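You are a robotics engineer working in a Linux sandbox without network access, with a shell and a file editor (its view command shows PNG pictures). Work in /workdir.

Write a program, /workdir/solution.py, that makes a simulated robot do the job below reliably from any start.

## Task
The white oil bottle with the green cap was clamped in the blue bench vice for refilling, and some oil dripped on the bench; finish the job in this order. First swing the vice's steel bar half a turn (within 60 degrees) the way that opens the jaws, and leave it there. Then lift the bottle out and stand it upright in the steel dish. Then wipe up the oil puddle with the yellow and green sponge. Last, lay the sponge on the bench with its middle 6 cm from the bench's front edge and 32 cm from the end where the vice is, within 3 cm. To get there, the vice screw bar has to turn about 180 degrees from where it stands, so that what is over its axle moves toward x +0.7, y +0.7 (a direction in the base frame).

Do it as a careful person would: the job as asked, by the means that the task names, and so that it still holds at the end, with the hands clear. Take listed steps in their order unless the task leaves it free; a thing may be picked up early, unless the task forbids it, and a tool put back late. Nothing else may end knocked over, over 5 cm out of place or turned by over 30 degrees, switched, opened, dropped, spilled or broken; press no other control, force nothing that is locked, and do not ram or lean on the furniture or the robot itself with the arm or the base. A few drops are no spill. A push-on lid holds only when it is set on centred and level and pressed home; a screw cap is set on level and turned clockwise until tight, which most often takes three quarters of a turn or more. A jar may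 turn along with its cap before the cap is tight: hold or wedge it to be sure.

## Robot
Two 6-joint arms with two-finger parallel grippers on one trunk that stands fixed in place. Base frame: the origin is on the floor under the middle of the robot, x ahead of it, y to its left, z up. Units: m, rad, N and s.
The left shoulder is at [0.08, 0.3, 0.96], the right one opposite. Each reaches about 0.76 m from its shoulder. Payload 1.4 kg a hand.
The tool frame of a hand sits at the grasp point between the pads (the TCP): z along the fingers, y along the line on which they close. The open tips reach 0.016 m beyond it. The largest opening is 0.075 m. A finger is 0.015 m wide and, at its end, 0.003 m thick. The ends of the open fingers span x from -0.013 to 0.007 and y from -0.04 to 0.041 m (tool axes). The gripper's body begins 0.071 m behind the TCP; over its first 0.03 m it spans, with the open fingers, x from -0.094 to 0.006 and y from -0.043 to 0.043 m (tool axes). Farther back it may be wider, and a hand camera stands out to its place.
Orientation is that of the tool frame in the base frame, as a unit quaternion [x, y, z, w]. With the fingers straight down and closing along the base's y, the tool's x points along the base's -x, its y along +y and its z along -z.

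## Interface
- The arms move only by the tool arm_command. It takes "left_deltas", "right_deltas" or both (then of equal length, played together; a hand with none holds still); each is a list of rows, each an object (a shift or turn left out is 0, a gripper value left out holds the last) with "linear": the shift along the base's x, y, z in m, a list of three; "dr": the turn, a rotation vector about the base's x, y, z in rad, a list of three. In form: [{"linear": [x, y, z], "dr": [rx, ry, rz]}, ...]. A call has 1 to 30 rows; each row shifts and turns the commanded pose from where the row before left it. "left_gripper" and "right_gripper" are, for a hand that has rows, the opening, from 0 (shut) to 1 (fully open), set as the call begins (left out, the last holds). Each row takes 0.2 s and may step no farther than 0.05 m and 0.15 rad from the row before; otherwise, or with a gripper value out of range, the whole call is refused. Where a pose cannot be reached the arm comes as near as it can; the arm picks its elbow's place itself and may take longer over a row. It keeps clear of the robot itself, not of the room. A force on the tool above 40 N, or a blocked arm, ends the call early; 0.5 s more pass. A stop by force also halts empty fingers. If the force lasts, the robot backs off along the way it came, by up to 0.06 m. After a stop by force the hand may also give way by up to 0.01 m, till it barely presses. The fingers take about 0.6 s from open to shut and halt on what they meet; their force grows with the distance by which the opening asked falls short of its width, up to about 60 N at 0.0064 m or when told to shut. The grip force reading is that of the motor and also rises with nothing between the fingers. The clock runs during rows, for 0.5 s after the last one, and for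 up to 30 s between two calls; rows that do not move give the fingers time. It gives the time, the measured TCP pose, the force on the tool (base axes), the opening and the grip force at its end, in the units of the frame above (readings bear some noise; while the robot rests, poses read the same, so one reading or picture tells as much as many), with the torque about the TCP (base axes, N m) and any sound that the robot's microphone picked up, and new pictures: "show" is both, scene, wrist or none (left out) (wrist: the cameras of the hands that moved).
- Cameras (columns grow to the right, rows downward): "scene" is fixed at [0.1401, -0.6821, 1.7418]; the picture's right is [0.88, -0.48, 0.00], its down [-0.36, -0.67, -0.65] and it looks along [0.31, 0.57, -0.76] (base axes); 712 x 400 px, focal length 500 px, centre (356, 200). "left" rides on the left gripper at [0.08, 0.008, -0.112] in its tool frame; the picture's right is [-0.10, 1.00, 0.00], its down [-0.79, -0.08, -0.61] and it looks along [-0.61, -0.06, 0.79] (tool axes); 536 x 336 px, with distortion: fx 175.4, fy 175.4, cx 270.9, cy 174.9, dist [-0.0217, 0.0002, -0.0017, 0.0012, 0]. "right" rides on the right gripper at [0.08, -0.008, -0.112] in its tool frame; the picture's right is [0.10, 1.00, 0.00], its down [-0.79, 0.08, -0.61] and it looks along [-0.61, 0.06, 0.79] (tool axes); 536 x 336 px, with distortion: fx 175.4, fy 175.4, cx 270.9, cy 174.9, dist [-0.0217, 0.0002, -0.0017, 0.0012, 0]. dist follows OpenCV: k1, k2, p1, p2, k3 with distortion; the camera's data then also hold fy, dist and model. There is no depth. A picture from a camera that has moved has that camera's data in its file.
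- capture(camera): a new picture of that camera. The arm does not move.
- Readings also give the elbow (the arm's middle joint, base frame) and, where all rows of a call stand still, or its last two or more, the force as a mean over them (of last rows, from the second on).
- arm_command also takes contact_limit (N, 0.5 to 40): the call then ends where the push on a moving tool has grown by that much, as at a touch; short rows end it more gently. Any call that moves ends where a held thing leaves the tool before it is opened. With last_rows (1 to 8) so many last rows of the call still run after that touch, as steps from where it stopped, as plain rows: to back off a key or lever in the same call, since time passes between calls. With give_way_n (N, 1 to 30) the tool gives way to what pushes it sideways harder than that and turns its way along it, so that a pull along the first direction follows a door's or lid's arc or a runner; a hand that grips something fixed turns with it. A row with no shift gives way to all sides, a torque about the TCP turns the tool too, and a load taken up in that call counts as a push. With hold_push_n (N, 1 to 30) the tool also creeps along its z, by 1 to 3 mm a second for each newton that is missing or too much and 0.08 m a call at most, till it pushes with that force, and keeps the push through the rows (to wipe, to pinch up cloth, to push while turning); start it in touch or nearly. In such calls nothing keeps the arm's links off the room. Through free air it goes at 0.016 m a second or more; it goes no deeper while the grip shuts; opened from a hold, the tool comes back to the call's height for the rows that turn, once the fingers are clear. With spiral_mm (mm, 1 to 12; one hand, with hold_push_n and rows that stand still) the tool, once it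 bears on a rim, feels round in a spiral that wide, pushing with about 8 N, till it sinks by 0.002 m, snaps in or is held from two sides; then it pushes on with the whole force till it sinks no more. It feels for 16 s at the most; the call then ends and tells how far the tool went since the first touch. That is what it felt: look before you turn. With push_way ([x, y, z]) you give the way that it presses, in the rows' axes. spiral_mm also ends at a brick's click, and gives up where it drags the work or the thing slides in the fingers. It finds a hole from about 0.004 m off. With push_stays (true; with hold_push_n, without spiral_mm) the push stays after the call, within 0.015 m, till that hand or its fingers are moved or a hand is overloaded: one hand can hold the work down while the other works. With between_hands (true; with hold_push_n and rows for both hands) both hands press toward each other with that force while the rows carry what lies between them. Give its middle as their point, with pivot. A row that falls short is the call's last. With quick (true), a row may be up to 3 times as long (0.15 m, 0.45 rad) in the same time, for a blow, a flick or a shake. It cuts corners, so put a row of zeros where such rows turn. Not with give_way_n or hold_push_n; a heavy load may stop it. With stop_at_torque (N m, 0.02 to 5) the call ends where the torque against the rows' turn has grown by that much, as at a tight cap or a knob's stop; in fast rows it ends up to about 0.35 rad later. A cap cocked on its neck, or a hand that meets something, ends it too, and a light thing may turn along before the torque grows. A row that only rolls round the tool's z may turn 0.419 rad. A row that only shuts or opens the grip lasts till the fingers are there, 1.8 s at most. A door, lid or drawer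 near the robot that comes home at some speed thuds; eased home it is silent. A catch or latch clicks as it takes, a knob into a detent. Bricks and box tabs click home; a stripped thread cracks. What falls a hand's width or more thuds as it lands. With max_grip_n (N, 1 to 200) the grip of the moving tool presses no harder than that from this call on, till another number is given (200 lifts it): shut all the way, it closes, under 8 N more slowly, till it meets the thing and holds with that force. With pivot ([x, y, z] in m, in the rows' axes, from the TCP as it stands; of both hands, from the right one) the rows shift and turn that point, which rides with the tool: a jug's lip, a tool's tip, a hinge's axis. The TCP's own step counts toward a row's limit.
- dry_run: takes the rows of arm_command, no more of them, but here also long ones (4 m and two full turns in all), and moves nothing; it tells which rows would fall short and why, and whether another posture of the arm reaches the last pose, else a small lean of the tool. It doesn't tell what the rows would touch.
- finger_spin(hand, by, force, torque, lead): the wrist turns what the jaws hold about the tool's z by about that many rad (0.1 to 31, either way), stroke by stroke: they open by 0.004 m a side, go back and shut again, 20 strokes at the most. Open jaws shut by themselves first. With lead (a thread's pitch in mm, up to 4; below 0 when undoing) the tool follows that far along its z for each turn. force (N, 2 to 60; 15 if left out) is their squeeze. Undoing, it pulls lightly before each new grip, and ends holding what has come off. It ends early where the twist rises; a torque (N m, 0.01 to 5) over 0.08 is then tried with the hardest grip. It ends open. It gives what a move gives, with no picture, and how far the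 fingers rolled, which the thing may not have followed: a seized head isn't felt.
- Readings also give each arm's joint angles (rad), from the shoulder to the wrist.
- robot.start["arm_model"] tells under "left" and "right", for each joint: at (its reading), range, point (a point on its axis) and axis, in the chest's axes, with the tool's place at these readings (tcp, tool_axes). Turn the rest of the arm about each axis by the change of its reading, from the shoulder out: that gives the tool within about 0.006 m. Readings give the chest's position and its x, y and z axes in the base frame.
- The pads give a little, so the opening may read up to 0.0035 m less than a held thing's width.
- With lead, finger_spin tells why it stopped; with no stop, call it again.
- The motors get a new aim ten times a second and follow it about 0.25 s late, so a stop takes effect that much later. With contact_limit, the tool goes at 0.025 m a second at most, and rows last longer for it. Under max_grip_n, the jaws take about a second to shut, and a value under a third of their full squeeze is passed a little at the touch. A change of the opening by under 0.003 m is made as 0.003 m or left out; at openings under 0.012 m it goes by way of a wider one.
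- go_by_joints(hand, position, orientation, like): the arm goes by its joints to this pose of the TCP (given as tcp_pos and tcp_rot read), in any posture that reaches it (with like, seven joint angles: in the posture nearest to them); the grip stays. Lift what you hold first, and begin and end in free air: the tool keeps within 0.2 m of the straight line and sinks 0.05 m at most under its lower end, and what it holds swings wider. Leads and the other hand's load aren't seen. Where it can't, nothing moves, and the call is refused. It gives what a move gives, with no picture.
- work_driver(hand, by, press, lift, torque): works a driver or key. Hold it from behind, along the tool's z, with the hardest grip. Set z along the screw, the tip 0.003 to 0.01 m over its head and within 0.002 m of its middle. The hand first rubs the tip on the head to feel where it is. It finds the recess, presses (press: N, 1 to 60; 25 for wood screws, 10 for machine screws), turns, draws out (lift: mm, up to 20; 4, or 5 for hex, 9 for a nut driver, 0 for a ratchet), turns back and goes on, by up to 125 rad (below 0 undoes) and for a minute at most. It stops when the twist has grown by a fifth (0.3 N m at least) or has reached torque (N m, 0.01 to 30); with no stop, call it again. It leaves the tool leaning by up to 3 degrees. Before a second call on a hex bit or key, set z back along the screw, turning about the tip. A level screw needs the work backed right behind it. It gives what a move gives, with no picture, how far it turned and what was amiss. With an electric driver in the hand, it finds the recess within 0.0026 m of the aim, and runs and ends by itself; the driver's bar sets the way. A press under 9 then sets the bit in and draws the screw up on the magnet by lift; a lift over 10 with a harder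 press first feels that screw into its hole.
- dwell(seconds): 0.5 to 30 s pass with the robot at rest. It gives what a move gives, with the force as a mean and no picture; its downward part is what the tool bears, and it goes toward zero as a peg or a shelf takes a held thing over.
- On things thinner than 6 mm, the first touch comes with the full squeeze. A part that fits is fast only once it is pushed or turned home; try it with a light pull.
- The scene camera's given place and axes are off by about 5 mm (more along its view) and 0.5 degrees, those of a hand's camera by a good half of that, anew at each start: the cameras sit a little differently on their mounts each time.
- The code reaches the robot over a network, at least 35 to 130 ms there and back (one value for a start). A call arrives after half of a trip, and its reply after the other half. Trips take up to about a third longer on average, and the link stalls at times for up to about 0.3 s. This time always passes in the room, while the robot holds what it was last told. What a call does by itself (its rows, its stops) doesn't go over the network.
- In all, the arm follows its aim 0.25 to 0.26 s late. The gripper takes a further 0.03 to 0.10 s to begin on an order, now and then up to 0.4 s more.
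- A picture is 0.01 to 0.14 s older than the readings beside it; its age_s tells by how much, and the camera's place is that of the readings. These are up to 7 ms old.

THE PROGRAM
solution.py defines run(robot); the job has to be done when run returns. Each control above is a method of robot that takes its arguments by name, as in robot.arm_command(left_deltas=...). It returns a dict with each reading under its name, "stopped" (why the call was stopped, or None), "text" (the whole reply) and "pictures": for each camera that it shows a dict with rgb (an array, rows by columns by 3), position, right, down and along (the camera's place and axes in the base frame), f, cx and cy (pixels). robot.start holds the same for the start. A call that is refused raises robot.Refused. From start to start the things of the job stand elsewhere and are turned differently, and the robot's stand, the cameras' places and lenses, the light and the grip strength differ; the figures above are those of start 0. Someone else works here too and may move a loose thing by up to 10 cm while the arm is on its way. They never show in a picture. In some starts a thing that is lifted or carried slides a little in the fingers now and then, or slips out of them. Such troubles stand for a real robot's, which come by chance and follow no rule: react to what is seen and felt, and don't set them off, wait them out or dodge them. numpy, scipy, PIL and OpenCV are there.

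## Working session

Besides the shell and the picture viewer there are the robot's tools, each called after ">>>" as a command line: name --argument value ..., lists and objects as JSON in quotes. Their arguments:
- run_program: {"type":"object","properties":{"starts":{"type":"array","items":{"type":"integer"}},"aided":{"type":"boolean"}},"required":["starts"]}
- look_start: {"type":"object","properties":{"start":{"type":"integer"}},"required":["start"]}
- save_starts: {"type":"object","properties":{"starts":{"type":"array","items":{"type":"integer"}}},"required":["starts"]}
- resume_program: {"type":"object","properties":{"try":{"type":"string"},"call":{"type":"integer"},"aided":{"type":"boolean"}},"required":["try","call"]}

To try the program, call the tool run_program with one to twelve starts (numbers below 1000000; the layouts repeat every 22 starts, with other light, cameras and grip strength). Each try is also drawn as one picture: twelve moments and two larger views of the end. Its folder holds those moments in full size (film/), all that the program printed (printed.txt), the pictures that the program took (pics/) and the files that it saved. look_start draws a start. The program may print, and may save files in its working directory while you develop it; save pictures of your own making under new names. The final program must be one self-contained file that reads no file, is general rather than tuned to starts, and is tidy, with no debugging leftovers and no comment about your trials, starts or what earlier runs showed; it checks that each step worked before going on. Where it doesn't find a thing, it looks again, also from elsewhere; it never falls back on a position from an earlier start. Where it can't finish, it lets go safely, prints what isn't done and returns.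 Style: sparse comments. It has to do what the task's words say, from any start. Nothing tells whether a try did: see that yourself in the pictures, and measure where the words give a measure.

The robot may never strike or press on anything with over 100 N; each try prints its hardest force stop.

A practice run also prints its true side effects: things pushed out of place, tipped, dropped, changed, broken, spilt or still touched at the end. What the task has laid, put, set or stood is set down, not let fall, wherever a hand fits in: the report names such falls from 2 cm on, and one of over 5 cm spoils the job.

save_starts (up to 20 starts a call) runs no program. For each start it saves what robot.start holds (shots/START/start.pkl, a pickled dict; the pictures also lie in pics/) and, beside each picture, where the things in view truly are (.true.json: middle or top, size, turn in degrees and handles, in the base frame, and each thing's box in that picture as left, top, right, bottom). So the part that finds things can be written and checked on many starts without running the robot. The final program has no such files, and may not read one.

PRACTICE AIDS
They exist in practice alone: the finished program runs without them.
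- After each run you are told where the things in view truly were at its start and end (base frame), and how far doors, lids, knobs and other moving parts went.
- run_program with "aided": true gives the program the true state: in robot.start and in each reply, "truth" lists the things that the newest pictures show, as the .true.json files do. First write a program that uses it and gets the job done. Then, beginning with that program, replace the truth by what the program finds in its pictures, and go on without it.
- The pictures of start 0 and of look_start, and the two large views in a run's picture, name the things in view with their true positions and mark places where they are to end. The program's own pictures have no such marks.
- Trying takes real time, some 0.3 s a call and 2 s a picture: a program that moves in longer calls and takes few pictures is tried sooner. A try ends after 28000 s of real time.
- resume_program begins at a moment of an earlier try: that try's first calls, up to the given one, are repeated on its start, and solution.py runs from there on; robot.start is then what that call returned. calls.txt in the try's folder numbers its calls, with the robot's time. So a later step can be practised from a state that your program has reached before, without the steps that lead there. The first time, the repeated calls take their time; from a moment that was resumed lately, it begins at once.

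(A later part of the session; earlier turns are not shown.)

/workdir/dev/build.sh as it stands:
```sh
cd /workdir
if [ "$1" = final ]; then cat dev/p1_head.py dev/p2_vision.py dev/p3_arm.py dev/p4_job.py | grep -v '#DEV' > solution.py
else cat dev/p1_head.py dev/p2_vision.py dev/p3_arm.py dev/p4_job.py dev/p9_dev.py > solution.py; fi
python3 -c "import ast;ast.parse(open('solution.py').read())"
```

```bash
cd /workdir && cat dev/p3_arm.py dev/p9_dev.py
```

```text
# ---------------------------------------------------------------- moving

SHOULDER_OUT, UPPER_ARM, FOREARM, FOREARM_KINK = 0.02, 0.264, 0.2522, 0.24
WRIST, TOOL_LENGTH, TOOL_OFFSET = 0.0739, 0.1664, 0.044
CAMERA = np.array([0.08, 0.0, -0.112])
BALL = np.array([p / np.linalg.norm(p) for p in itertools.product((-1, 0, 1), repeat=3) if any(p)])


def leaning(heading, tilt):
    return level(heading) * np.sin(tilt) + UP * np.cos(tilt)


class Arm:
    """One arm. Its joints give, so what matters is steered by the measured pose."""

    def __init__(self, robot, name):
        self.robot, self.name = robot, name
        model = robot.start["arm_model"][name]
        chest = np.array(robot.start["chest position"])
        self.base = chest + (*model["point"][0][:2], model["point"][1][2])
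        self.limits = np.array(model["range"])[[1, 3, 4, 6], 1]
        self.skew = np.eye(3)
        self.load = []
        self._read(robot.start)
        self.aim = self.position, self.axes

    def _read(self, reply):
        self.position = np.array(reply[self.name + "_tcp_pos"])
        self.axes = Rotation.from_quat(reply[self.name + "_tcp_rot"]).as_matrix()
        self.gap = reply[self.name + "_finger_gap"]
        self.reply = reply  #DEV

    def heading_to(self, point):
        return heading_of(point - self.base)

    def joints(self, position, axes):
        """Joint angles for a pose, and whether it can be reached with something to spare."""
        wrist = position - TOOL_LENGTH * axes[:, 2] - TOOL_OFFSET * axes[:, 0] - self.base
        swing = heading_of(wrist)
        side = level(swing + np.pi / 2)
        yaw = np.arcsin(np.clip(axes[:, 2] @ side, -1, 1))
        tilt = np.arctan2(axes[:, 2] @ level(swing), axes[2, 2]) % (2 * np.pi)
        unrolled = side * np.cos(yaw) - leaning(swing, tilt) * np.sin(yaw)
        roll = np.arctan2(np.cross(unrolled, axes[:, 1]) @ axes[:, 2], unrolled @ axes[:, 1])
        out = np.hypot(wrist[0], wrist[1]) - SHOULDER_OUT - WRIST * np.sin(tilt)
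        rise = wrist[2] - WRIST * np.cos(tilt)
        span = np.hypot(out, rise)
        bend = np.arccos(np.clip((span ** 2 - UPPER_ARM ** 2 - FOREARM ** 2)
                                 / (2 * UPPER_ARM * FOREARM), -1, 1))
        shoulder = np.arctan2(out, rise) - np.arctan2(FOREARM * np.sin(bend),
                                                      UPPER_ARM + FOREARM * np.cos(bend))
        pitch = tilt - shoulder - bend - FOREARM_KINK
        spare = self.limits - np.abs([shoulder, bend + FOREARM_KINK, pitch, roll])
        fine = (spare.min() > 0.08 and abs(yaw) < 1.35 and abs(swing) < 2.3
                and span < UPPER_ARM + FOREARM - 0.007)
        return np.array([swing, shoulder, bend, pitch, yaw, roll]), fine

    def reaches(self, positions, axes):
        return all(self.joints(position, axes)[1] for position in positions)

    def chain(self, joints):
        """The points from shoulder to wrist, the TCP and the tool's axes at these angles."""
        swing, shoulder, bend, pitch, yaw, roll = joints
        tilt = shoulder + bend + FOREARM_KINK + pitch
        points = self.base + np.cumsum([SHOULDER_OUT * level(swing),
                                        UPPER_ARM * leaning(swing, shoulder),
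                                        FOREARM * leaning(swing, shoulder + bend),
                                        WRIST * leaning(swing, tilt)], axis=0)
        side, ahead = level(swing + np.pi / 2), leaning(swing, tilt)
        z = ahead * np.cos(yaw) + side * np.sin(yaw)
        y = side * np.cos(yaw) - ahead * np.sin(yaw)
        y = y * np.cos(roll) + np.cross(z, y) * np.sin(roll)
        axes = np.column_stack([np.cross(y, z), y, z])
        return points, points[-1] + TOOL_LENGTH * z + TOOL_OFFSET * axes[:, 0], axes

    def balls(self):
        """Centres (tool frame) and radii of balls that cover the hand and its load."""
        half = self.gap / 2
        balls = [((x, side * (half + y), z), radius) for side in (-1, 1) for x, y, z, radius in
                 ((-0.002, 0, 0.006, 0.011), (-0.01, 0.006, -0.025, 0.018), (-0.02, 0.016, -0.055, 0.026))]
        balls += [((-0.044, 0, -0.09), 0.058), ((-0.044, 0, -0.166), 0.045),
                  (CAMERA, 0.018), ((0.03, 0, -0.125), 0.014)] + self.load
        return np.array([centre for centre, _ in balls], float), np.array([r for _, r in balls])

    def gripper_outline(self, position, axes):
        fingers = [(FINGER + (0, self.gap / 2, 0)) * (1, side, 1) for side in (-1, 1)]
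        return [position + points @ axes.T for points in fingers + [PALM]]

    def outline(self, pose=None):
        """Convex bodies that cover the whole arm, for telling what it hides."""
        position, axes = pose or (self.position, self.axes)
        points = self.chain(self.joints(position, axes)[0])[0]
        palm, camera = position + axes @ (-0.044, 0, -0.09), position + axes @ CAMERA
        links = [(points[0], points[1], 0.055), (points[1], points[2], 0.06),
                 (points[2], points[3], 0.05), (points[3], palm, 0.045), (camera, palm, 0.018),
                 (points[3], points[3] - 0.075 * axes[:, 0], 0.04)]
        return ([np.vstack([a + r * BALL, b + r * BALL]) for a, b, r in links]
                + [position + axes @ centre + r * BALL for centre, r in self.load]
                + self.gripper_outline(position, axes))

    def follow(self, poses, pace=0.03, **options):
        """Lead the commanded pose through these poses; False if the robot stopped on the way."""
        rows = []
        for position, axes in poses:
            shift, swing = position - self.aim[0], turn_between(self.aim[1], axes)
            count = int(max(np.linalg.norm(shift) / pace, np.linalg.norm(swing) / 0.13)) + 1
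            rows += [{"linear": (shift / count).tolist(), "dr": (swing / count).tolist()}] * count
            self.aim = position, axes
        for first in range(0, len(rows), 30):
            reply = self.robot.arm_command(**{self.name + "_deltas": rows[first:first + 30]}, **options)
            self._read(reply)
            if reply["stopped"]:
                note('STOPPED', reply['stopped'])  #DEV
                self.aim = self.position, self.axes
                return False
        trace(self)  #DEV
        return True

    def move(self, position, axes=None, pace=0.02):
        return self.follow([(position, self.aim[1] if axes is None else axes)], pace)

    def nudge(self, shift, axes=None, pace=0.012):
        """Shift the command, and turn it by what the tool lacks of `axes`."""
        swing = np.eye(3) if axes is None else axes @ self.axes.T
        return self.follow([(self.aim[0] + shift, swing @ self.aim[1])], pace)

    def lead(self):
        """How far the command is ahead of the tool; it grows with what the tool pushes on."""
        return self.aim[0] - self.position

    def settle(self, position, axes, tolerance=0.002, pace=0.012):
        """Bring the measured pose to this one; False if something is in the way."""
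        for _ in range(7):
            if not self.nudge(position - self.position, axes, pace):
                return False
            if np.linalg.norm(position - self.position) < tolerance:
                return True
            if np.linalg.norm(self.lead()) > 0.03:
                break
        return np.linalg.norm(position - self.position) < 2 * tolerance + 0.002

    def relax(self):
        self.follow([(self.position, self.axes)], pace=0.012)

    def grip(self, opening, force=None):
        options = {self.name + "_gripper": opening}
        if force:
            options["max_grip_n"] = force
        self.follow([self.aim] * 3, **options)

    def touch_down(self, height, axes, depth=0.02):
        """Lower to `height` and on until the tool stops following; gives where it came to rest."""
        spot, stalls = self.position.copy(), 0
        self.settle(np.r_[spot[:2], height + 0.012], axes, 0.004, pace=0.008)
        while self.position[2] > height - depth and stalls < 2:
            before = self.position[2]
            self.nudge(np.r_[spot[:2] - self.position[:2], -0.005], axes, pace=0.003)
            stalled = before - self.position[2] < 0.0022 and self.lead()[2] < -0.008
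            stalls = stalls + 1 if stalled else 0
        return self.position[2]

    def look(self):
        picture = self.robot.capture(camera=self.name)["pictures"][self.name]
        keep(self.name, picture, self)  #DEV
        view = View(picture, pivot=self.position)
        return view.without(self.gripper_outline(self.position, self.axes))


class Room:
    """What the hands must keep clear of: upright blocks with rounded outlines, in the bench frame."""

    FIXED = [((-0.16, 0, -0.3), (2.0, 0.8, 0), 0), ((-0.08, 0, 0), (0.08, 0.116, 0.07), 0),
             ((-0.07, -0.08, 0.095), (0.07, 0.035, JAW_TOP), 0),
             ((-0.036, -0.135, 0.025), (0.036, 0.055, JAW_TOP), 0),
             ((-0.08, -0.127, -0.035), (0.08, -0.115, 0.127), 0)]
    CLUTTER = [((-0.16, 0, -0.3), (2.0, 0.8, 0.06), 0)]

    def __init__(self, bench, things):
        self.bench, self.blocks = bench, list(self.FIXED)
        for place, radius, top in things:
            x, y, _ = bench.local(place)
            self.blocks.append(((x, y, 0), (x, y, top), radius))

    def clearance(self, arm, poses, blocks=None):
        centres, radii = arm.balls()
        points = self.bench.local([position + centres @ axes.T for position, axes in poses])
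        gaps = []
        for low, high, radius in blocks or self.blocks:
            outside = np.maximum(np.array(low) - points, points - np.array(high))
            flat = outside[..., :2]
            sideways = np.linalg.norm(np.maximum(flat, 0), axis=-1) + np.minimum(flat.max(axis=-1), 0)
            gaps.append((np.maximum(sideways - radius, outside[..., 2]) - radii).min(axis=1))
        return np.min(gaps, axis=0)

    def route(self, arm, position, axes):
        """Poses that lead there: a straight way out, a swing of the joints, a straight way in."""
        def detours(end, end_axes):
            inward = -level(arm.heading_to(end))
            shifts = [0 * UP] + [UP * h for h in (0.05, 0.1, 0.16)]
            shifts += [way * 0.06 + UP * h for way in (inward, -self.bench.axes[:, 1]) for h in (0.03, 0.1)]
            return [end + s for s in shifts if not s.any() or arm.reaches([end + s], end_axes)]

        def line(start, end, line_axes):
            count = int(np.linalg.norm(end - start) / 0.025) + 1
            return [(point, line_axes) for point in np.linspace(start, end, count + 1)[1:]]

        best, best_cost = None, np.inf
        for out, into in itertools.product(detours(arm.position, arm.axes), detours(position, axes)):
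            first, last = arm.joints(out, arm.axes)[0], arm.joints(into, axes)[0]
            count = int(max(np.abs(last - first).max() / 0.09, np.linalg.norm(into - out) / 0.028)) + 1
            poses = (line(arm.position, out, arm.axes)
                     + [arm.chain(q)[1:] for q in np.linspace(first, last, count + 1)[1:]]
                     + line(into, position, axes))
            steps = np.linalg.norm(np.diff([arm.position] + [p for p, _ in poses], axis=0), axis=1)
            near = np.maximum(0.04 - self.clearance(arm, poses), 0) / 0.04
            low = np.maximum(0.03 - self.clearance(arm, poses, self.CLUTTER), 0) / 0.06
            cost = (steps + 0.005) @ (1 + 60 * near ** 2 + 4 * low)
            if cost < best_cost:
                best, best_cost = poses, cost
        note('route', arm.name, len(best), 'clear', self.clearance(arm, best).min().round(3))  #DEV
        return best


import pickle, time
np.set_printoptions(precision=4, suppress=True, linewidth=200)
_S = {'truth': {}, 'pics': [], 'log': [], 't': 0, 'n': 0}
def _fmt(a):
    if isinstance(a, (float, np.floating)): return '%.3f' % a
    if isinstance(a, np.ndarray): return str(a.round(1 if np.abs(a).max() > 2 else 3))
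    return str(a)
def note(*a):
    _S['log'].append('[%d %.0f] ' % (_S['n'], _S['t']) + ' '.join(_fmt(x) for x in a))
    open('log.txt', 'w').write('\n'.join(_S['log']) + '\n')
def trace(arm):
    r = arm.reply
    note('      .', arm.name, arm.position, 'lead', (1000 * arm.lead()).round(1), 'gap %.4f' % arm.gap, 'gf', r[arm.name + '_grip_force'], 'F', r[arm.name + '_wrist_force'])
def truth(name, key):
    v = _S['truth'].get(name, {}).get(key)
    return np.array(v) if isinstance(v, list) else (v if v is not None else np.nan)
def keep(cam, pic, who):
    import sys
    tag = sys._getframe(2).f_code.co_name
    job = _S.get('job')
    arms = {a.name: (a.position, a.axes, a.gap, a.load) for a in job.arms} if job else None
    st = {k: (((v.origin, v.yaw) if isinstance(v, Frame) else v)) for k, v in vars(job).items() if k in ('bench', 'offset', 'dish', 'cap', 'sponge', 'front', 'end')} if job else None
    _S['pics'].append((cam, '%s %d' % (tag, _S['n']), pic, {'arms': arms, 'job': st}, copy.deepcopy(_S['truth'])))
class spy:
    def __init__(s, r):
        s.r = r; s.start = r.start; s.Refused = r.Refused; s._see(r.start)
    def _see(s, rep):
        for t in rep.get('truth') or []: _S['truth'][t['name']] = t
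        _S['t'] = rep.get('time', _S['t'])
        for k, v in rep.items():
            if 'sound' in k or 'heard' in k or 'micro' in k: note('SOUND', k, v)
    def __getattr__(s, k):
        f = getattr(s.r, k)
        def g(**kw):
            rep = f(**kw); _S['n'] += 1; s._see(rep)
            extra = set(rep) - _S.setdefault('keys', set()); _S['keys'] |= extra
            if extra and _S['n'] > 12: note('NEWKEYS', {e: str(rep[e])[:150] for e in extra})
            return rep
        return g
_init = Job.__init__
def _init2(self, robot):
    _init(self, robot); _S['job'] = self
Job.__init__ = _init2
def finish():
    pickle.dump(_S['pics'], open('pics.pkl', 'wb'))
_run = run
def run(robot):
    try: _run(robot)
    except Exception:
        import traceback; note('CRASH', traceback.format_exc()); finish(); raise
```

```bash
cd /workdir && cat dev/p4_job.py
```

```text
# ---------------------------------------------------------------- the job

class Job:
    """Places are kept as the scene camera sees them; `offset` takes them to where a hand finds them."""

    def __init__(self, robot):
        self.robot = robot
        self.arms = [Arm(robot, name) for name in ("left", "right")]
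        self.bench = self.end = self.dish = self.cap = self.sponge = None
        self.front = 0.0
        self.offset = np.zeros(3)

    # ------------------------------------------------------------ getting about

    def hand_bench(self):
        return self.bench.shifted(self.offset)

    def room(self):
        things = []
        if self.dish is not None:
            things.append((self.dish + self.offset, DISH_RADIUS, DISH_RIM))
        if self.cap is not None:
            things.append((self.cap + self.offset, BOTTLE_RADIUS, self.cap[2] - BENCH_Z + 0.01))
        if self.sponge is not None:
            things.append((self.sponge.origin + self.offset, 0.045, SPONGE[2]))
        return Room(self.hand_bench(), things)

    def travel(self, arm, position, axes, pace=0.04):
        for _ in range(2):
            if arm.follow(self.room().route(arm, position, axes), pace):
                return
        raise Failed("the %s arm was stopped on its way" % arm.name)

    def rest_poses(self, arm):
        outward = np.sign(arm.base[1])
        headings = outward * np.radians([15, 40, 65, 90, -10])
        return [(arm.base + 0.27 * level(h) + 0.14 * UP, attitude(h, np.radians(50))) for h in headings]

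    def rest(self, arm, sights=()):
        """Draw the arm back to where it hides the least of these points from the scene camera."""
        def hidden(pose):
            view = self.first_view.without(arm.outline(pose), margin=8)
            return 1 - view.sample(view.clear, sights).mean() if len(sights) else 0

        poses = self.rest_poses(arm)
        best = int(np.argmin([hidden(pose) + 0.004 * i for i, pose in enumerate(poses)]))
        if np.linalg.norm(poses[best][0] - arm.position) > 0.03:
            self.travel(arm, *poses[best])

    def work_area(self):
        return bench_grid(self.bench, 0.03, 0.04, x=(-0.08, 0.55), y=(-0.04, 0.3)).reshape(-1, 3)

    def unmask(self, view):
        return view.without([body for arm in self.arms for body in arm.outline()])

    def scene(self):
        picture = self.robot.capture(camera="scene")["pictures"]["scene"]
        keep('scene', picture, self)  #DEV
        return self.unmask(View(picture))

    # ------------------------------------------------------------ finding the work

    def survey(self):
        self.first_view = View(self.robot.start["pictures"]["scene"])
        self.bench = find_vice(self.unmask(self.first_view))
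        for arm in self.arms:
            arm.grip(0, force=10)
        if self.bench is None:
            self.search_vice()
        self.cap = self.bench.world(CLAMPED_CAP)
        for arm in self.arms:
            self.rest(arm, self.work_area())
        view = self.scene()
        self.bench = find_vice(view) or self.bench
        self.bench, self.front = find_front_edge(view, self.bench) or (self.bench, self.front)
        self.cap = self.bench.world(CLAMPED_CAP)
        self.dish, self.sponge = find_dish(view, self.bench), find_sponge(view, self.bench)
        note('survey', self.bench.origin, np.degrees(self.bench.yaw), 'front', self.front, 'dish', self.dish, 'sponge', self.sponge and self.sponge.origin)  #DEV

    def search_vice(self):
        for arm in self.arms:
            inward = -0.04 * level(arm.heading_to(arm.position))
            arm.follow([(arm.position + inward + UP * h, arm.axes) for h in (0, 0.12)])
        for poses in zip(*map(self.rest_poses, self.arms)):
            for arm, pose in zip(self.arms, poses):
                arm.follow([pose])
            for view in [self.scene()] + [arm.look() for arm in self.arms]:
                self.bench = find_vice(view)
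                if self.bench is not None:
                    return
        raise Failed("the vice was not found")

    # ------------------------------------------------------------ the vice's bar

    def peg_point(self, angle, back=-0.005):
        """Where the shut fingers stand to push the bar, or `back` from there."""
        return self.hand_bench().world(HUB + (0.056 * np.cos(angle), -back, 0.056 * np.sin(angle)))

    def plan_bar(self):
        inward = self.bench.yaw + np.pi / 2
        points = [self.peg_point(a, back) for a in np.radians(np.arange(10, 261, 25))
                  for back in (-0.012, 0.05)]
        leans = sorted(itertools.product(range(-40, 41, 10), range(15, 56, 5)),
                       key=lambda lean: abs(lean[0]) + abs(lean[1] - 28))
        for swing, pitch in leans:
            axes = attitude(inward + np.radians(swing), np.radians(pitch))
            for arm in self.arms:
                if arm.reaches(points, axes):
                    note('bar plan', arm.name, swing, pitch)  #DEV
                    return arm, axes
        raise Failed("the vice's bar is out of reach")

    def bar_lookouts(self, arm):
        hub, inward = self.hand_bench().world(HUB), self.bench.yaw + np.pi / 2
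        for swing in (0, -15, 15, -30, 30):
            heading = inward + np.radians(swing)
            for back, pitch in itertools.product((0.075, 0.05), (35, 45, 25)):
                axes = attitude(heading, np.radians(pitch))
                position = hub - back * level(heading) + (0.12 - 0.001 * pitch) * UP
                if arm.reaches([position], axes):
                    yield position, axes
                    break

    def see_bar(self, arm):
        """Place the vice from the hand's camera and give the bar's angle."""
        for pose in self.bar_lookouts(arm):
            self.travel(arm, *pose)
            view, bench = arm.look(), self.hand_bench()
            fit = Fit(view, vice_parts(bench, view.position), arm.position, [0.02] * 3, [0.05] * 3, 0.035)
            note('vice fit', fit.shift * 1000, np.degrees(arm.axes.T @ fit.turn), fit.overlap, fit.seen)  #DEV
            if fit.overlap < 0.6 or np.linalg.norm(fit.shift) > 0.06:
                continue
            angle = find_bar(view, bench, fit)
            if self.end is None:
                self.end = find_bench_end(view, bench, fit)
            self.offset = self.offset + fit.shift
            note('bar angle', angle and np.degrees(angle), find_bar.score.max(), 'end', self.end, 'hub', self.hand_bench().world(HUB), 'TRUE', truth('vice screw bar', 'centre'), truth('vice screw bar', 'now'))  #DEV
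            if angle is not None:
                return angle
        raise Failed("the vice's bar was not found")

    def push_bar(self, arm, axes, start, stop):
        """Push the end of the bar that is at angle `start` round to `stop`; gives how far it seemed to get."""
        ahead, stride = np.radians(13), np.radians(13)
        entry = start - np.radians(38)
        self.travel(arm, self.peg_point(entry, back=0.05), axes)
        if arm.settle(self.peg_point(entry), axes, 0.004):
            angle = entry
            for _ in range(30):
                if angle > stop - ahead - np.radians(3) or np.linalg.norm(arm.lead()) > 0.075:
                    break
                target = self.peg_point(min(angle + stride, stop - ahead + np.radians(3)))
                if not arm.nudge(target - arm.position, axes, pace=0.007):
                    break
                x, _, z = self.hand_bench().local(arm.position) - HUB
                angle += wrap(np.arctan2(z, x) - angle)
                note('   peg', round(np.degrees(angle)), round(1000 * np.hypot(x, z)), round(1000 * _), 'lead', (1000 * arm.lead()).round(), truth('vice screw bar', 'now'))  #DEV
            arm.follow([(arm.position, arm.axes), (self.peg_point(angle - ahead), axes),
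                        (self.peg_point(angle - ahead, back=0.05), axes)], pace=0.012)
            return max(angle + ahead, start)
        arm.move(self.peg_point(entry, back=0.05), axes)
        return start

    def open_vice(self):
        """Anticlockwise as seen from the front, with pushes over the top and down the far side."""
        arm, axes = self.plan_bar()
        lowest, highest = np.radians([50, 252])
        angle, turned = self.see_bar(arm), 0.0
        for _ in range(6):
            if turned > np.radians(160):
                break
            start = (angle - lowest) % np.pi + lowest
            stop = min(start + np.pi - turned, highest)
            felt = self.push_bar(arm, axes, start, stop)
            angle = self.see_bar(arm)
            turned += felt - start + wrap(angle - felt, np.pi)
            note('turned', np.degrees(turned))  #DEV
        self.rest(arm, self.work_area())
        if not np.radians(130) < turned < np.radians(230):
            raise Failed("the bar has turned by %.0f degrees" % np.degrees(turned))

    # ------------------------------------------------------------ the bottle

    def locate_dish(self):
        for attempt in range(3):
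            dish = find_dish(self.scene(), self.bench)
            if dish is not None:
                self.dish = dish
                return
            for arm in self.arms:
                self.rest(arm, self.work_area())
        raise Failed("the dish was not found")

    def plan_bottle(self, cap, clamped):
        """The arm and tool axes for the grasp, and the way out of the jaws."""
        dish = self.dish + self.offset + (DISH_FLOOR + CAP_HEIGHT) * UP
        slot = self.bench.axes[:, 0]
        options = sorted(itertools.product(range(24, -5, -2), (0, 0.05, 0.1) if clamped else (0,)),
                         key=lambda option: -min(option[0], 12) - 0.1 * option[0] + 60 * option[1])
        for pitch, slide in options:
            for arm in sorted(self.arms, key=lambda arm: np.linalg.norm(arm.base - dish)):
                axes = attitude(arm.heading_to(cap), np.radians(pitch))
                way = [cap + 0.015 * UP, cap + 0.088 * UP + slide * slot * np.sign(slot @ (arm.base - cap))]
                there = attitude(arm.heading_to(dish), np.radians(pitch))
                if arm.reaches([cap] + way, axes) and arm.reaches([dish, dish + 0.06 * UP], there):
                    note('bottle plan', arm.name, pitch, slide)  #DEV
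                    return arm, axes, [point - cap for point in way]
        raise Failed("no arm reaches both the bottle and the dish")

    def see_cap(self, arm, cap):
        view = arm.look()
        expected = view.project(cap)
        blobs = [pixel for pixel in view.blobs(GREEN, 40)
                 if np.linalg.norm(pixel - expected) < 0.08 * view.scale_at(cap)]
        if not blobs:
            return None
        fit = Fit(view, bottle_parts(cap, view.position), arm.position, [0.015] * 3, [0.04] * 3, 0.025)
        note('cap fit', fit.shift * 1000, np.degrees(arm.axes.T @ fit.turn), fit.overlap, fit.seen, 'err', 1000 * (cap + fit.shift - truth('lid', 'centre')))  #DEV
        return cap + fit.shift if fit.overlap > 0.5 else None

    def pick_bottle(self, clamped):
        cap = self.cap + self.offset
        arm, axes, way = self.plan_bottle(cap, clamped)
        self.travel(arm, cap - 0.08 * axes[:, 2] + 0.005 * UP, axes)
        arm.grip(1)
        for back in (0.035, 0.0):
            cap = self.see_cap(arm, cap)
            if cap is None:
                raise Failed("the bottle's cap was not found")
            arm.settle(cap - back * axes[:, 2], axes, 0.002 if back == 0 else 0.005)
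        self.see_cap(arm, cap)  #DEV
        arm.grip(0, force=35)
        note('gripped', arm.gap, arm.reply[arm.name + '_grip_force'])  #DEV
        if not 0.018 < arm.gap < 0.03:
            raise Failed("the bottle's cap was not gripped")
        arm.load = [(arm.axes.T @ (-depth * UP), 0.026) for depth in (0.045, 0.07, 0.097)]
        self.cap = None
        for shift in way:
            arm.settle(cap + shift, axes, 0.006, pace=0.01)
            note('lift', arm.gap, truth('silicone oil bottle', 'centre'), truth('silicone oil bottle', 'tilt'))  #DEV
        return arm, -np.arcsin(axes[2, 2])

    def stand_bottle(self, arm, pitch):
        for _ in range(4):
            dish = self.dish
            cap = dish + self.offset + (DISH_FLOOR + CAP_HEIGHT) * UP
            axes = attitude(arm.heading_to(cap), pitch)
            self.travel(arm, cap + 0.06 * UP, axes, pace=0.025)
            found = find_dish(self.scene(), self.bench)
            note('over dish', arm.gap, found, truth('steel parts dish', 'centre'), truth('silicone oil bottle', 'centre'), truth('silicone oil bottle', 'tilt'))  #DEV
            if found is None or np.linalg.norm(found - dish) < 0.012:
                break
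            self.dish = found
        height = arm.touch_down(cap[2], axes)
        note('touch', height - cap[2], arm.lead())  #DEV
        arm.nudge(UP * (-arm.lead()[2] - 0.005))
        arm.grip(1)
        arm.load = []
        self.cap = arm.position - self.offset
        arm.move(arm.position - 0.06 * axes[:, 2] + 0.02 * UP, axes)
        self.see_cap(arm, self.cap + self.offset)  #DEV

    def move_bottle(self):
        self.locate_dish()
        arm, pitch = self.pick_bottle(True)
        self.stand_bottle(arm, pitch)
        self.rest(arm, self.work_area())

    # ------------------------------------------------------------ the sponge

    def goal(self):
        return self.bench.world((self.end + GOAL_FROM_END, self.front + GOAL_FROM_FRONT, 0))

    def locate_oil(self, view):
        bodies = [points for points, _ in placed(VICE, self.bench)] + [DISH + self.dish]
        return find_oil(view.without(bodies + [points + self.cap for points, _ in BOTTLE]), self.bench)

    def plan_sponge(self, sponge, oil):
        grasp = sponge.origin + 0.025 * UP
        for pitch in np.radians(np.arange(56, 29, -2)):
            for arm in sorted(self.arms, key=lambda arm: np.linalg.norm(arm.base - grasp)):
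                heading = arm.heading_to(grasp)
                axes = attitude(heading + wrap(sponge.yaw - heading, np.pi), pitch)
                far = oil[np.linalg.norm(oil - arm.base, axis=1).argmax()] + self.offset
                there = attitude(arm.heading_to(far), pitch)
                far = far - 0.02 * level(arm.heading_to(far))
                if (arm.reaches([grasp, grasp + 0.06 * UP, grasp - 0.07 * axes[:, 2]], axes)
                        and arm.reaches([far, far + 0.07 * UP], there)):
                    note('sponge plan', arm.name, np.degrees(pitch))  #DEV
                    return arm, axes, pitch
        raise Failed("no arm reaches both the sponge and the oil")

    def see_sponge(self, arm, sponge):
        view = arm.look()
        fit = Fit(view, placed(SPONGE_SHAPE, sponge), arm.position, [0.02, 0.02, 0.008], [0.05, 0.05, 0.1], 0.025)
        note('sponge fit', fit.shift * 1000, np.degrees(arm.axes.T @ fit.turn), fit.overlap, fit.seen, 'err', 1000 * (sponge.origin + fit.shift - truth('sponge', 'centre') + 0.016 * UP))  #DEV
        return Frame(sponge.origin + fit.shift, sponge.yaw) if fit.overlap > 0.6 else None

    def pick_sponge(self, oil):
        sponge = self.sponge.shifted(self.offset)
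        arm, axes, pitch = self.plan_sponge(sponge, oil)
        self.travel(arm, sponge.origin + 0.025 * UP - 0.07 * axes[:, 2], axes)
        arm.grip(1)
        for back in (0.04, 0.0):
            sponge = self.see_sponge(arm, sponge)
            if sponge is None:
                raise Failed("the sponge was not found")
            arm.settle(sponge.origin + 0.025 * UP - back * axes[:, 2], axes, 0.002 if back == 0 else 0.004)
        self.offset = sponge.origin - self.sponge.origin
        arm.grip(0, force=15)
        note('gripped', arm.gap, arm.reply[arm.name + '_grip_force'])  #DEV
        if arm.gap < 0.012:
            raise Failed("the sponge was not gripped")
        along = level(heading_of(axes[:, 2]))
        arm.load = [(arm.axes.T @ (along * x - 0.003 * UP), 0.027) for x in (-0.025, 0.025)]
        self.sponge = None
        arm.move(arm.position + 0.05 * UP, axes)
        return arm, pitch

    def strokes(self, oil, heading):
        """Places for the sponge's middle that sweep it sideways, to and fro, over the oil."""
        frame = Frame(oil.mean(axis=0), heading)
        (x0, y0, _), (x1, y1, _) = frame.local(oil).min(axis=0), frame.local(oil).max(axis=0)
        first, last = min(x0 + 0.028, (x0 + x1) / 2), max(x1 - 0.028, (x0 + x1) / 2)
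        lanes = np.linspace(last, first, max(2, int((last - first) / 0.035) + 2))
        ends = [y1 + 0.01, y0 - 0.01]
        places = []
        for x in lanes:
            places += [self.clear_of_things(frame.world((x, y, 0)), heading) for y in ends]
            ends.reverse()
        return places

    def clear_of_things(self, place, heading):
        """The nearest place at which the sponge stays on the bench and off the dish and the vice."""
        rim = Frame((0, 0, 0), heading).world(
            [(x, y, 0) for x in np.linspace(-0.046, 0.046, 7) for y in (-0.031, 0, 0.031)])
        shifts = np.array([(x, y, 0) for x, y in itertools.product(np.arange(-0.08, 0.081, 0.002), repeat=2)])
        options = place + shifts[np.linalg.norm(shifts, axis=1).argsort()]
        points = options[:, None] + rim
        local = self.bench.local(points)
        free = ((np.linalg.norm((points - self.dish)[..., :2], axis=2).min(axis=1) > DISH_RADIUS + 0.008)
                & ((np.abs(local[..., 0]) > 0.09) | (local[..., 1] > 0.126)).all(axis=1)
                & (self.bench.local(options)[:, 1] > self.front + 0.025))
        return options[free.argmax()]

    def sweep(self, arm, pitch, oil):
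        heading = arm.heading_to(oil.mean(axis=0))
        axes = attitude(heading, pitch)
        places = [place + self.offset + 0.025 * UP for place in self.strokes(oil, heading)]
        self.travel(arm, places[0] + 0.04 * UP, axes)
        arm.settle(places[0] + 0.004 * UP, axes, 0.004)
        for place in places:
            for _ in range(3):
                arm.nudge(np.r_[(place - arm.position)[:2], -0.026 - arm.lead()[2]], axes, pace=0.008)
                note('   wipe', (1000 * (arm.position - place)).round(), arm.gap, truth('sponge', 'centre'))  #DEV
                if np.linalg.norm((place - arm.position)[:2]) < 0.006:
                    break
        arm.follow([(arm.position, arm.axes), (arm.position + 0.05 * UP, axes)], pace=0.015)

    def wipe(self):
        view = self.scene()
        self.sponge = find_sponge(view, self.bench)
        oil, _ = self.locate_oil(view)
        note('oil', len(oil), self.sponge.origin, truth('sponge', 'centre'))  #DEV
        arm, pitch = self.pick_sponge(oil)
        self.sweep(arm, pitch, oil)
        self.rest(arm, oil)
        left, _ = self.locate_oil(self.scene())
        note('oil left', len(left))  #DEV
        self.holder = arm, pitch

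    def lay_sponge(self):
        arm, pitch = self.holder
        place = self.goal() + self.offset + 0.025 * UP
        axes = attitude(arm.heading_to(place), pitch)
        self.travel(arm, place + 0.04 * UP, axes)
        arm.settle(place + 0.02 * UP, axes, 0.004)
        height = arm.touch_down(place[2], axes, depth=0.008)
        note('touch', height - place[2], arm.lead())  #DEV
        arm.nudge(UP * (-arm.lead()[2] - 0.005))
        arm.grip(1)
        arm.load = []
        arm.move(arm.position - 0.06 * axes[:, 2] + 0.02 * UP, axes)
        self.rest(arm, self.work_area())
        sponge = find_sponge(self.scene(), self.bench)
        note('laid', sponge and 1000 * (sponge.origin - self.goal()))  #DEV


def run(robot):
    robot = spy(robot)  #DEV
    job = Job(robot)
    steps = [("finding the work", job.survey), ("opening the vice", job.open_vice),
             ("standing the bottle in the dish", job.move_bottle),
             ("wiping up the oil", job.wipe), ("laying the sponge down", job.lay_sponge)]
    for index, (_, step) in enumerate(steps):
        try:
            step()
        except Failed as failure:
            print("Stopped: %s. Not done: %s." % (failure, ", ".join(name for name, _ in steps[index:])))
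            break
    finish()  #DEV
```

```bash
cd /workdir && sh dev/build.sh && cat tmp/mont.py tmp/common.py && nproc && free -g
```

```text
import sys,pickle,numpy as np,cv2
d=sys.argv[1]; P=pickle.load(open(d+'/pics.pkl','rb'))
sel=[int(a) for a in sys.argv[2:]] or [i for i,p in enumerate(P) if p[0]!='scene']
ims=[]
for i in sel:
    cam,tag,p=P[i][:3]; im=p['rgb'][:,:,::-1].copy()
    if cam!='scene': im=im[::-1,::-1].copy()
    im=cv2.resize(im,(712,446),interpolation=cv2.INTER_CUBIC)
    cv2.putText(im,f'{i} {tag}',(5,25),0,0.7,(0,255,255),2); ims.append(im)
if len(ims)%2: ims.append(ims[0]*0)
cv2.imwrite('/workdir/tmp/v.png',np.vstack([np.hstack(ims[i:i+2]) for i in range(0,len(ims),2)]))
import pickle, json, numpy as np, cv2
def load(s):
    d=pickle.load(open(f'/workdir/shots/{s}/start.pkl','rb'))
    T={}
    for c in ['scene','left','right']:
        for t in json.load(open(f'/workdir/shots/{s}/pics/000_{c}.true.json'))['things']: T[t['name']]=t
    return d,T
def bench(T):
    b=T['vice screw bar']; v=-np.array(b['axis'],float); v/=np.linalg.norm(v)
    u=np.cross(v,[0,0,1.])
    c=np.array(b['centre'],float)
    o=c-0.13*u+0.12*v; o[2]=0.88
    return o,np.array([u,v,[0,0,1.]]).T
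def proj(p,P):
    P=np.atleast_2d(P)-p['position']
    z=P@p['along']; x=P@p['right']/z; y=P@p['down']/z
    if 'dist' in p:
        k1,k2,p1,p2,k3=p['dist']; r=x*x+y*y; s=1+k1*r+k2*r*r+k3*r**3
        x,y=x*s+2*p1*x*y+p2*(r+2*x*x), y*s+p1*(r+2*y*y)+2*p2*x*y
    return np.c_[p['cx']+p['f']*x,p['cy']+p.get('fy',p['f'])*y]
2
               total        used        free      shared  buff/cache   available
Mem:               3           0           3           0           0           3
Swap:              0           0           0
```

>>> run_program --starts '[0]' --aided true

```text
start 0: the program ran to its end; ended at 184 s after 124 calls; force stops 0; side effects: none; picture: runs/007_start0/film.png
truly, at the start (base frame, m): vice screw bar middle [0.587, 0.078, 0.926], turned to 2880.0 degrees (shut 0.0, open 200.0); silicone oil bottle middle [0.658, 0.014, 1.004], turned -135.0 degrees; steel parts dish middle [0.587, -0.332, 0.901], turned -135.0 degrees; sponge middle [0.433, -0.385, 0.896]; ink pad middle [0.265, -0.548, 0.888], turned -135.0 degrees; battery charger middle [0.509, -0.537, 0.904], turned -135.0 degrees; spare battery pack middle [0.523, -0.552, 0.927], turned -135.0 degrees; left side bench drawer middle [0.623, -0.379, 0.741], slid to 0.0 (shut 0.0, open 0.385); vice jaw middle [0.64, 0.025, 0.95], slid to 0.048 (shut 0.0, open 0.08); lid middle [0.658, 0.014, 1.061], turned -135.0 degrees
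truly, at the end (base frame, m): vice screw bar middle [0.585, 0.08, 0.926], turned to 3032.4 degrees (shut 0.0, open 200.0); silicone oil bottle middle [0.656, 0.012, 1.004], turned -137.0 degrees; steel parts dish middle [0.587, -0.332, 0.901], turned -135.0 degrees; sponge middle [0.583, -0.181, 0.896]; side bench top top [0.366, -0.748, 0.88], turned -135.0 degrees; rubber stamp middle [0.156, -0.636, 0.919], turned -135.0 degrees; ink pad middle [0.265, -0.548, 0.888], turned -135.0 degrees; parts scale tare button middle [0.289, -0.721, 0.899], slid to -0.0 (shut 0.0, open 0.002); parts scale middle [0.389, -0.742, 0.889], turned -135.0 degrees; motor test switch middle [0.092, -0.87, 0.951], turned to 0.0 degrees (shut 0.0, open 60.0); spare battery pack middle [0.523, -0.552, 0.927], turned -135.0 degrees; battery charger middle [0.509, -0.537, 0.904], turned -135.0 degrees; motor test stand cord middle [0.265, -0.921, 0.889]
truly, parts that move: vice screw bar turns from 0 (shut) to 200 (open) degrees: 2880 at the start, 2880 to 3032.4 on the way, 3032.4 at the end; left side bench drawer slides from 0 (shut) to 385 (open) mm: 0 at the start, 0 to 0 on the way, 0 at the end; vice jaw slides from 0 (shut) to 80 (open) mm: 48 at the start, 48 to 50.5 on the way, 50.5 at the end; second right small parts cabinet drawer slides from 0 (shut) to 125 (open) mm: 0 at the start, 0 to 0 on the way, 0 at the end; top right small parts cabinet drawer slides from 0 (shut) to 125 (open) mm: 0 at the start, 0 to 0 on the way, 0 at the end; third right small parts cabinet drawer slides from 0 (shut) to 125 (open) mm: 0 at the start, 0 to 0 on the way, 0 at the end; second third small parts cabinet drawer slides from 0 (shut) to 125 (open) mm: 0 at the start, 0 to 0 on the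 way, 0 at the end; top third small parts cabinet drawer slides from 0 (shut) to 125 (open) mm: 0 at the start, 0 to 0 on the way, 0 at the end
```

```bash
cd /workdir && cat runs/007_start0/printed.txt; grep -v '      \.' runs/007_start0/log.txt
```

```text
[2 12] route left 12 clear 0.191
[3 14] route right 18 clear 0.036
[5 19] survey [ 0.671 -0.009  0.88 ] -134.918 front -0.002 dish [ 0.586 -0.337  0.88 ] sponge [ 0.431 -0.392  0.88 ]
[5 19] bar plan left 0 30
[5 19] route left 14 clear 0.044
[7 23] vice fit [ 8.1  1.3 17.7] [1.1 5.  2.6] 0.805 0.831
[7 23] bar angle 165.000 0.401 end -0.127 hub [0.594 0.078 0.944] TRUE [0.587 0.078 0.926] 2880.000
[7 23] route left 6 clear 0.019
[11 28]    peg 142 51 4 lead [ 2.  1. -2.] 2880.000
[12 29]    peg 155 57 4 lead [ 2. -0. -1.] 2880.000
[13 30]    peg 161 59 8 lead [ -0.   1. -10.] 2880.000
[14 31]    peg 175 56 5 lead [-0.  1. -9.] 2880.000
[15 32]    peg 188 56 4 lead [ 1.  1. -8.] 2880.000
[16 33]    peg 194 57 6 lead [ -2.  -0. -14.] 2880.500
[17 34]    peg 198 57 8 lead [ -8.  -1. -23.] 2883.200
[18 35]    peg 203 57 8 lead [-13.  -2. -30.] 2887.600
[19 36]    peg 208 58 8 lead [-19.  -4. -35.] 2893.400
[20 37]    peg 217 60 8 lead [-26.  -5. -35.] 2904.800
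[21 38]    peg 229 61 7 lead [-29.  -7. -32.] 2921.400
[22 39]    peg 234 61 5 lead [-37. -14. -32.] 2927.100
[23 40]    peg 248 65 1 lead [-33. -15. -21.] 2948.600
[24 43] route left 10 clear 0.039
[26 46] vice fit [ -4.3   8.5 -10. ] [1.5 3.9 0.6] 0.770 0.960
[26 46] bar angle 64.500 0.893 end -0.127 hub [0.589 0.086 0.934] TRUE [0.586 0.079 0.926] 2948.800
[26 46] turned 79.500
[26 46] route left 10 clear 0.022
[29 51]    peg 40 58 8 lead [ 1.  1. -4.] 2948.800
[30 52]    peg 44 58 5 lead [7. 6. 0.] 2949.600
[31 53]    peg 54 55 4 lead [9. 7. 2.] 2956.400
[32 54]    peg 65 54 4 lead [10.  7.  5.] 2963.700
[33 55]    peg 78 53 3 lead [11.  6.  8.] 2971.900
[34 56]    peg 90 55 4 lead [13.  5.  9.] 2979.800
[35 57]    peg 100 56 5 lead [15.  7.  9.] 2987.900
[36 58]    peg 111 58 6 lead [15.  9.  6.] 2996.700
[37 59]    peg 122 61 8 lead [11. 10.  1.] 3006.900
[38 60]    peg 132 62 8 lead [ 8. 11. -6.] 3014.700
[39 61]    peg 141 62 8 lead [  4.  12. -13.] 3022.800
[40 63]    peg 151 63 8 lead [ -1.  10. -19.] 3032.300
[41 65] route left 7 clear 0.036
[43 67] vice fit [-0.859  0.13  -0.509] [1.8 4.4 3.6] 0.791 0.970
[43 67] bar angle 150.000 0.937 end -0.127 hub [0.589 0.086 0.933] TRUE [0.585 0.08  0.926] 3032.400
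[43 67] turned 165.000
[43 67] route left 14 clear 0.065
[45 71] bottle plan right 18 0.050
[45 71] route right 27 clear 0.036
[48 78] cap fit [15.1 -1.3 -5.1] [-4.2  4.   3. ] 0.820 1.000 err [16.4  0.4  2.1]
[50 80] cap fit [-7.4  1.  -4.6] [-2.  -1.3  3.7] 0.837 1.000 err [ 8.9  1.5 -2.5]
[58 86] cap fit [-1.9  4.3  2.8] [-4.8  2.2  2.4] 0.877 1.000 err [7.1 5.8 0.3]
[59 90] gripped 0.023 33.500
[61 91] NEWKEYS {'stopped in row 1 (right hand)': 'the held thing left the tool; the commanded pose is now the measured one'}
[61 91] STOPPED stopped in row 1 (right hand): the held thing left the tool; the commanded pose is now the measured one
[61 91] lift 0.000 [0.656 0.012 1.004] 0
[63 95] lift 0.000 [0.656 0.012 1.004] 0
[63 95] route right 17 clear 0.026
[65 101] over dish 0.000 [ 0.583 -0.34   0.88 ] [ 0.587 -0.332  0.901] [0.656 0.012 1.004] 0
[74 111] touch -0.025 [ 0.001 -0.    -0.005]
[78 114] route right 18 clear 0.043
[80 119] oil 500 [ 0.431 -0.392  0.88 ] [ 0.433 -0.385  0.896]
[80 119] sponge plan right 56.000
[80 119] route right 15 clear 0.036
[83 124] sponge fit [ 8.8  0.1 -9.4] [3.4 2.8 3.3] 0.908 1.000 err [ 9.3  3.4 -2.2]
[85 125] sponge fit [-3.7 -3.2 -1.3] [1.6 2.3 3.7] 0.900 1.000 err [ 5.6  0.2 -3.5]
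[92 136] gripped 0.034 8.700
[93 137] route right 19 clear 0.025
[99 146]    wipe [5. 1. 0.] 0.032 [ 0.596 -0.131  0.896]
[100 149]    wipe [-1. 24. -1.] 0.032 [ 0.603 -0.184  0.897]
[101 150]    wipe [-1. -3.  0.] 0.032 [ 0.604 -0.211  0.897]
[102 151]    wipe [12. -1. -0.] 0.032 [ 0.602 -0.213  0.897]
[103 152]    wipe [ 4. -5.  0.] 0.032 [ 0.595 -0.218  0.897]
[104 153]    wipe [ 2. -5.  0.] 0.032 [ 0.594 -0.219  0.897]
[105 156]    wipe [-11. -28.   1.] 0.032 [ 0.567 -0.17   0.897]
[106 157]    wipe [-7. -3.  1.] 0.032 [ 0.57  -0.145  0.897]
[107 158]    wipe [-4.  0. -0.] 0.032 [ 0.572 -0.142  0.896]
[108 160] route right 17 clear 0.052
[110 164] oil left 0
[110 164] route right 16 clear 0.035
[119 175] touch 0.002 [-0.007 -0.001 -0.019]
[122 179] route right 22 clear 0.043
[124 184] laid [5.3 1.6 0. ]
```

View /workdir/runs/007_start0/film.png

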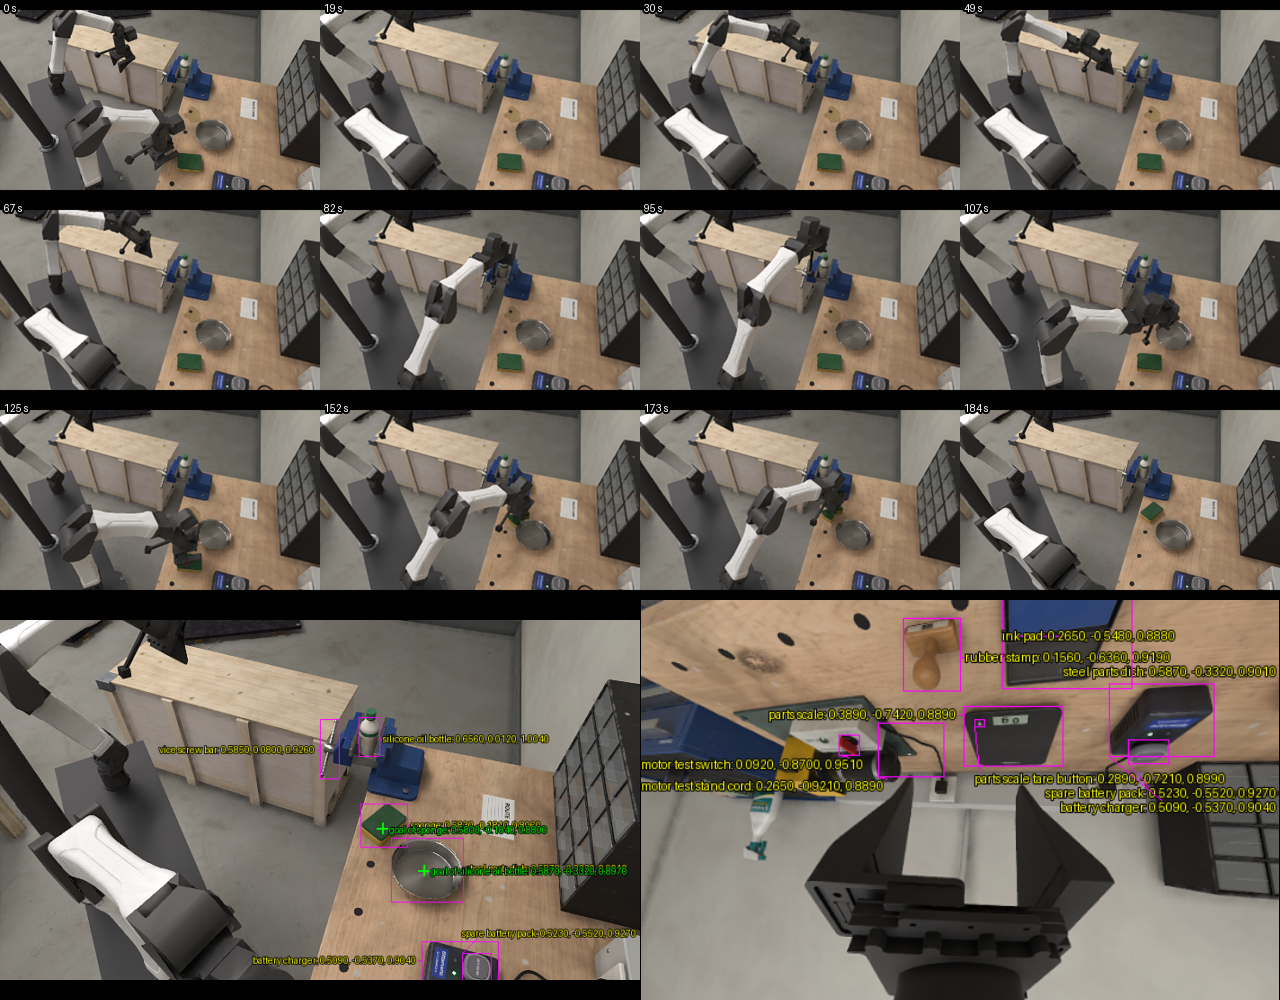

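```bash
cd /workdir && awk -F'[][ ]' '$2>=45 && $2<=64' runs/007_start0/log.txt; python3 tmp/mont.py runs/007_start0; ls runs/007_start0 runs/007_start0/pics | head -60
```

```text
[45 71] bottle plan right 18 0.050
[45 71] route right 27 clear 0.036
[46 77]       . right [ 0.585 -0.02   1.097] lead [4.9 1.8 1. ] gap 0.0000 gf 45.900 F [-6.4, -4.2, -2.9]
[47 78]       . right [ 0.587 -0.019  1.1  ] lead [ 3.5  1.  -1.9] gap 0.0748 gf 0.000 F [-2.5, -1.1, -0.2]
[48 78] cap fit [15.1 -1.3 -5.1] [-4.2  4.   3. ] 0.820 1.000 err [16.4  0.4  2.1]
[49 80]       . right [0.643 0.003 1.078] lead [ 3.  -0.8 -5.7] gap 0.0748 gf 0.000 F [-10.3, -4.2, -3.5]
[50 80] cap fit [-7.4  1.  -4.6] [-2.  -1.3  3.7] 0.837 1.000 err [ 8.9  1.5 -2.5]
[51 82]       . right [0.666 0.018 1.06 ] lead [ 1.7 -1.  -7.5] gap 0.0748 gf 0.000 F [-14.1, -7.3, -4.6]
[52 82]       . right [0.666 0.018 1.054] lead [ 0.7 -1.  -2.5] gap 0.0748 gf 0.100 F [-1.5, -1.9, 0.3]
[53 83]       . right [0.666 0.016 1.06 ] lead [-0.7  0.3 -3.5] gap 0.0748 gf 0.100 F [8.0, 4.5, 2.8]
[54 84]       . right [0.665 0.017 1.05 ] lead [-0.8  0.4  4.7] gap 0.0748 gf 0.000 F [-6.5, -3.7, -1.9]
[55 85]       . right [0.666 0.017 1.054] lead [-1.7  0.5  9.4] gap 0.0748 gf 0.000 F [0.7, -0.4, 0.3]
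[56 86]       . right [0.666 0.018 1.056] lead [-2.4 -0.  11.5] gap 0.0748 gf 0.000 F [-2.1, -1.4, -2.2]
[57 86]       . right [0.664 0.018 1.06 ] lead [-1.9 -0.3  9.8] gap 0.0748 gf 0.000 F [14.2, 7.0, 3.4]
[58 86] cap fit [-1.9  4.3  2.8] [-4.8  2.2  2.4] 0.877 1.000 err [7.1 5.8 0.3]
[59 90]       . right [0.664 0.017 1.06 ] lead [-1.6  0.2 10. ] gap 0.0226 gf 33.500 F [5.8, 2.3, 1.1]
[59 90] gripped 0.023 33.500
[60 90]       . right [0.662 0.015 1.079] lead [1.7 2.3 4.3] gap 0.0231 gf 0.800 F [-8.8, -5.5, -3.3]
[61 91] NEWKEYS {'stopped in row 1 (right hand)': 'the held thing left the tool; the commanded pose is now the measured one'}
[61 91] STOPPED stopped in row 1 (right hand): the held thing left the tool; the commanded pose is now the measured one
[61 91] lift 0.000 [0.656 0.012 1.004] 0
[62 94]       . right [ 0.631 -0.014  1.133] lead [-1.6 -4.  13.1] gap 0.0000 gf 1.600 F [9.3, 5.6, 4.0]
[63 95]       . right [ 0.629 -0.018  1.152] lead [-1.1 -3.6  8. ] gap 0.0000 gf 2.200 F [7.2, 3.8, 2.7]
[63 95] lift 0.000 [0.656 0.012 1.004] 0
[63 95] route right 17 clear 0.026
[64 101]       . right [ 0.588 -0.326  1.077] lead [-0.1 -2.   3.5] gap 0.0000 gf 1.200 F [7.2, -1.1, 3.0]
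runs/007_start0:
calls.txt
film
film.png
log.txt
pics
pics.pkl
printed.txt
solution.py

runs/007_start0/pics:
000_left.json
000_left.png
000_right.json
000_right.png
000_scene.json
000_scene.png
008_scene.json
008_scene.png
010_left.json
010_left.png
033_left.json
033_left.png
054_left.json
054_left.png
056_scene.json
056_scene.png
060_right.json
060_right.png
062_right.json
062_right.png
071_right.json
071_right.png
081_scene.json
081_scene.png
096_right.json
096_right.png
098_scene.json
098_scene.png
101_right.json
101_right.png
104_right.json
104_right.png
133_scene.json
133_scene.png
149_scene.json
149_scene.png
```

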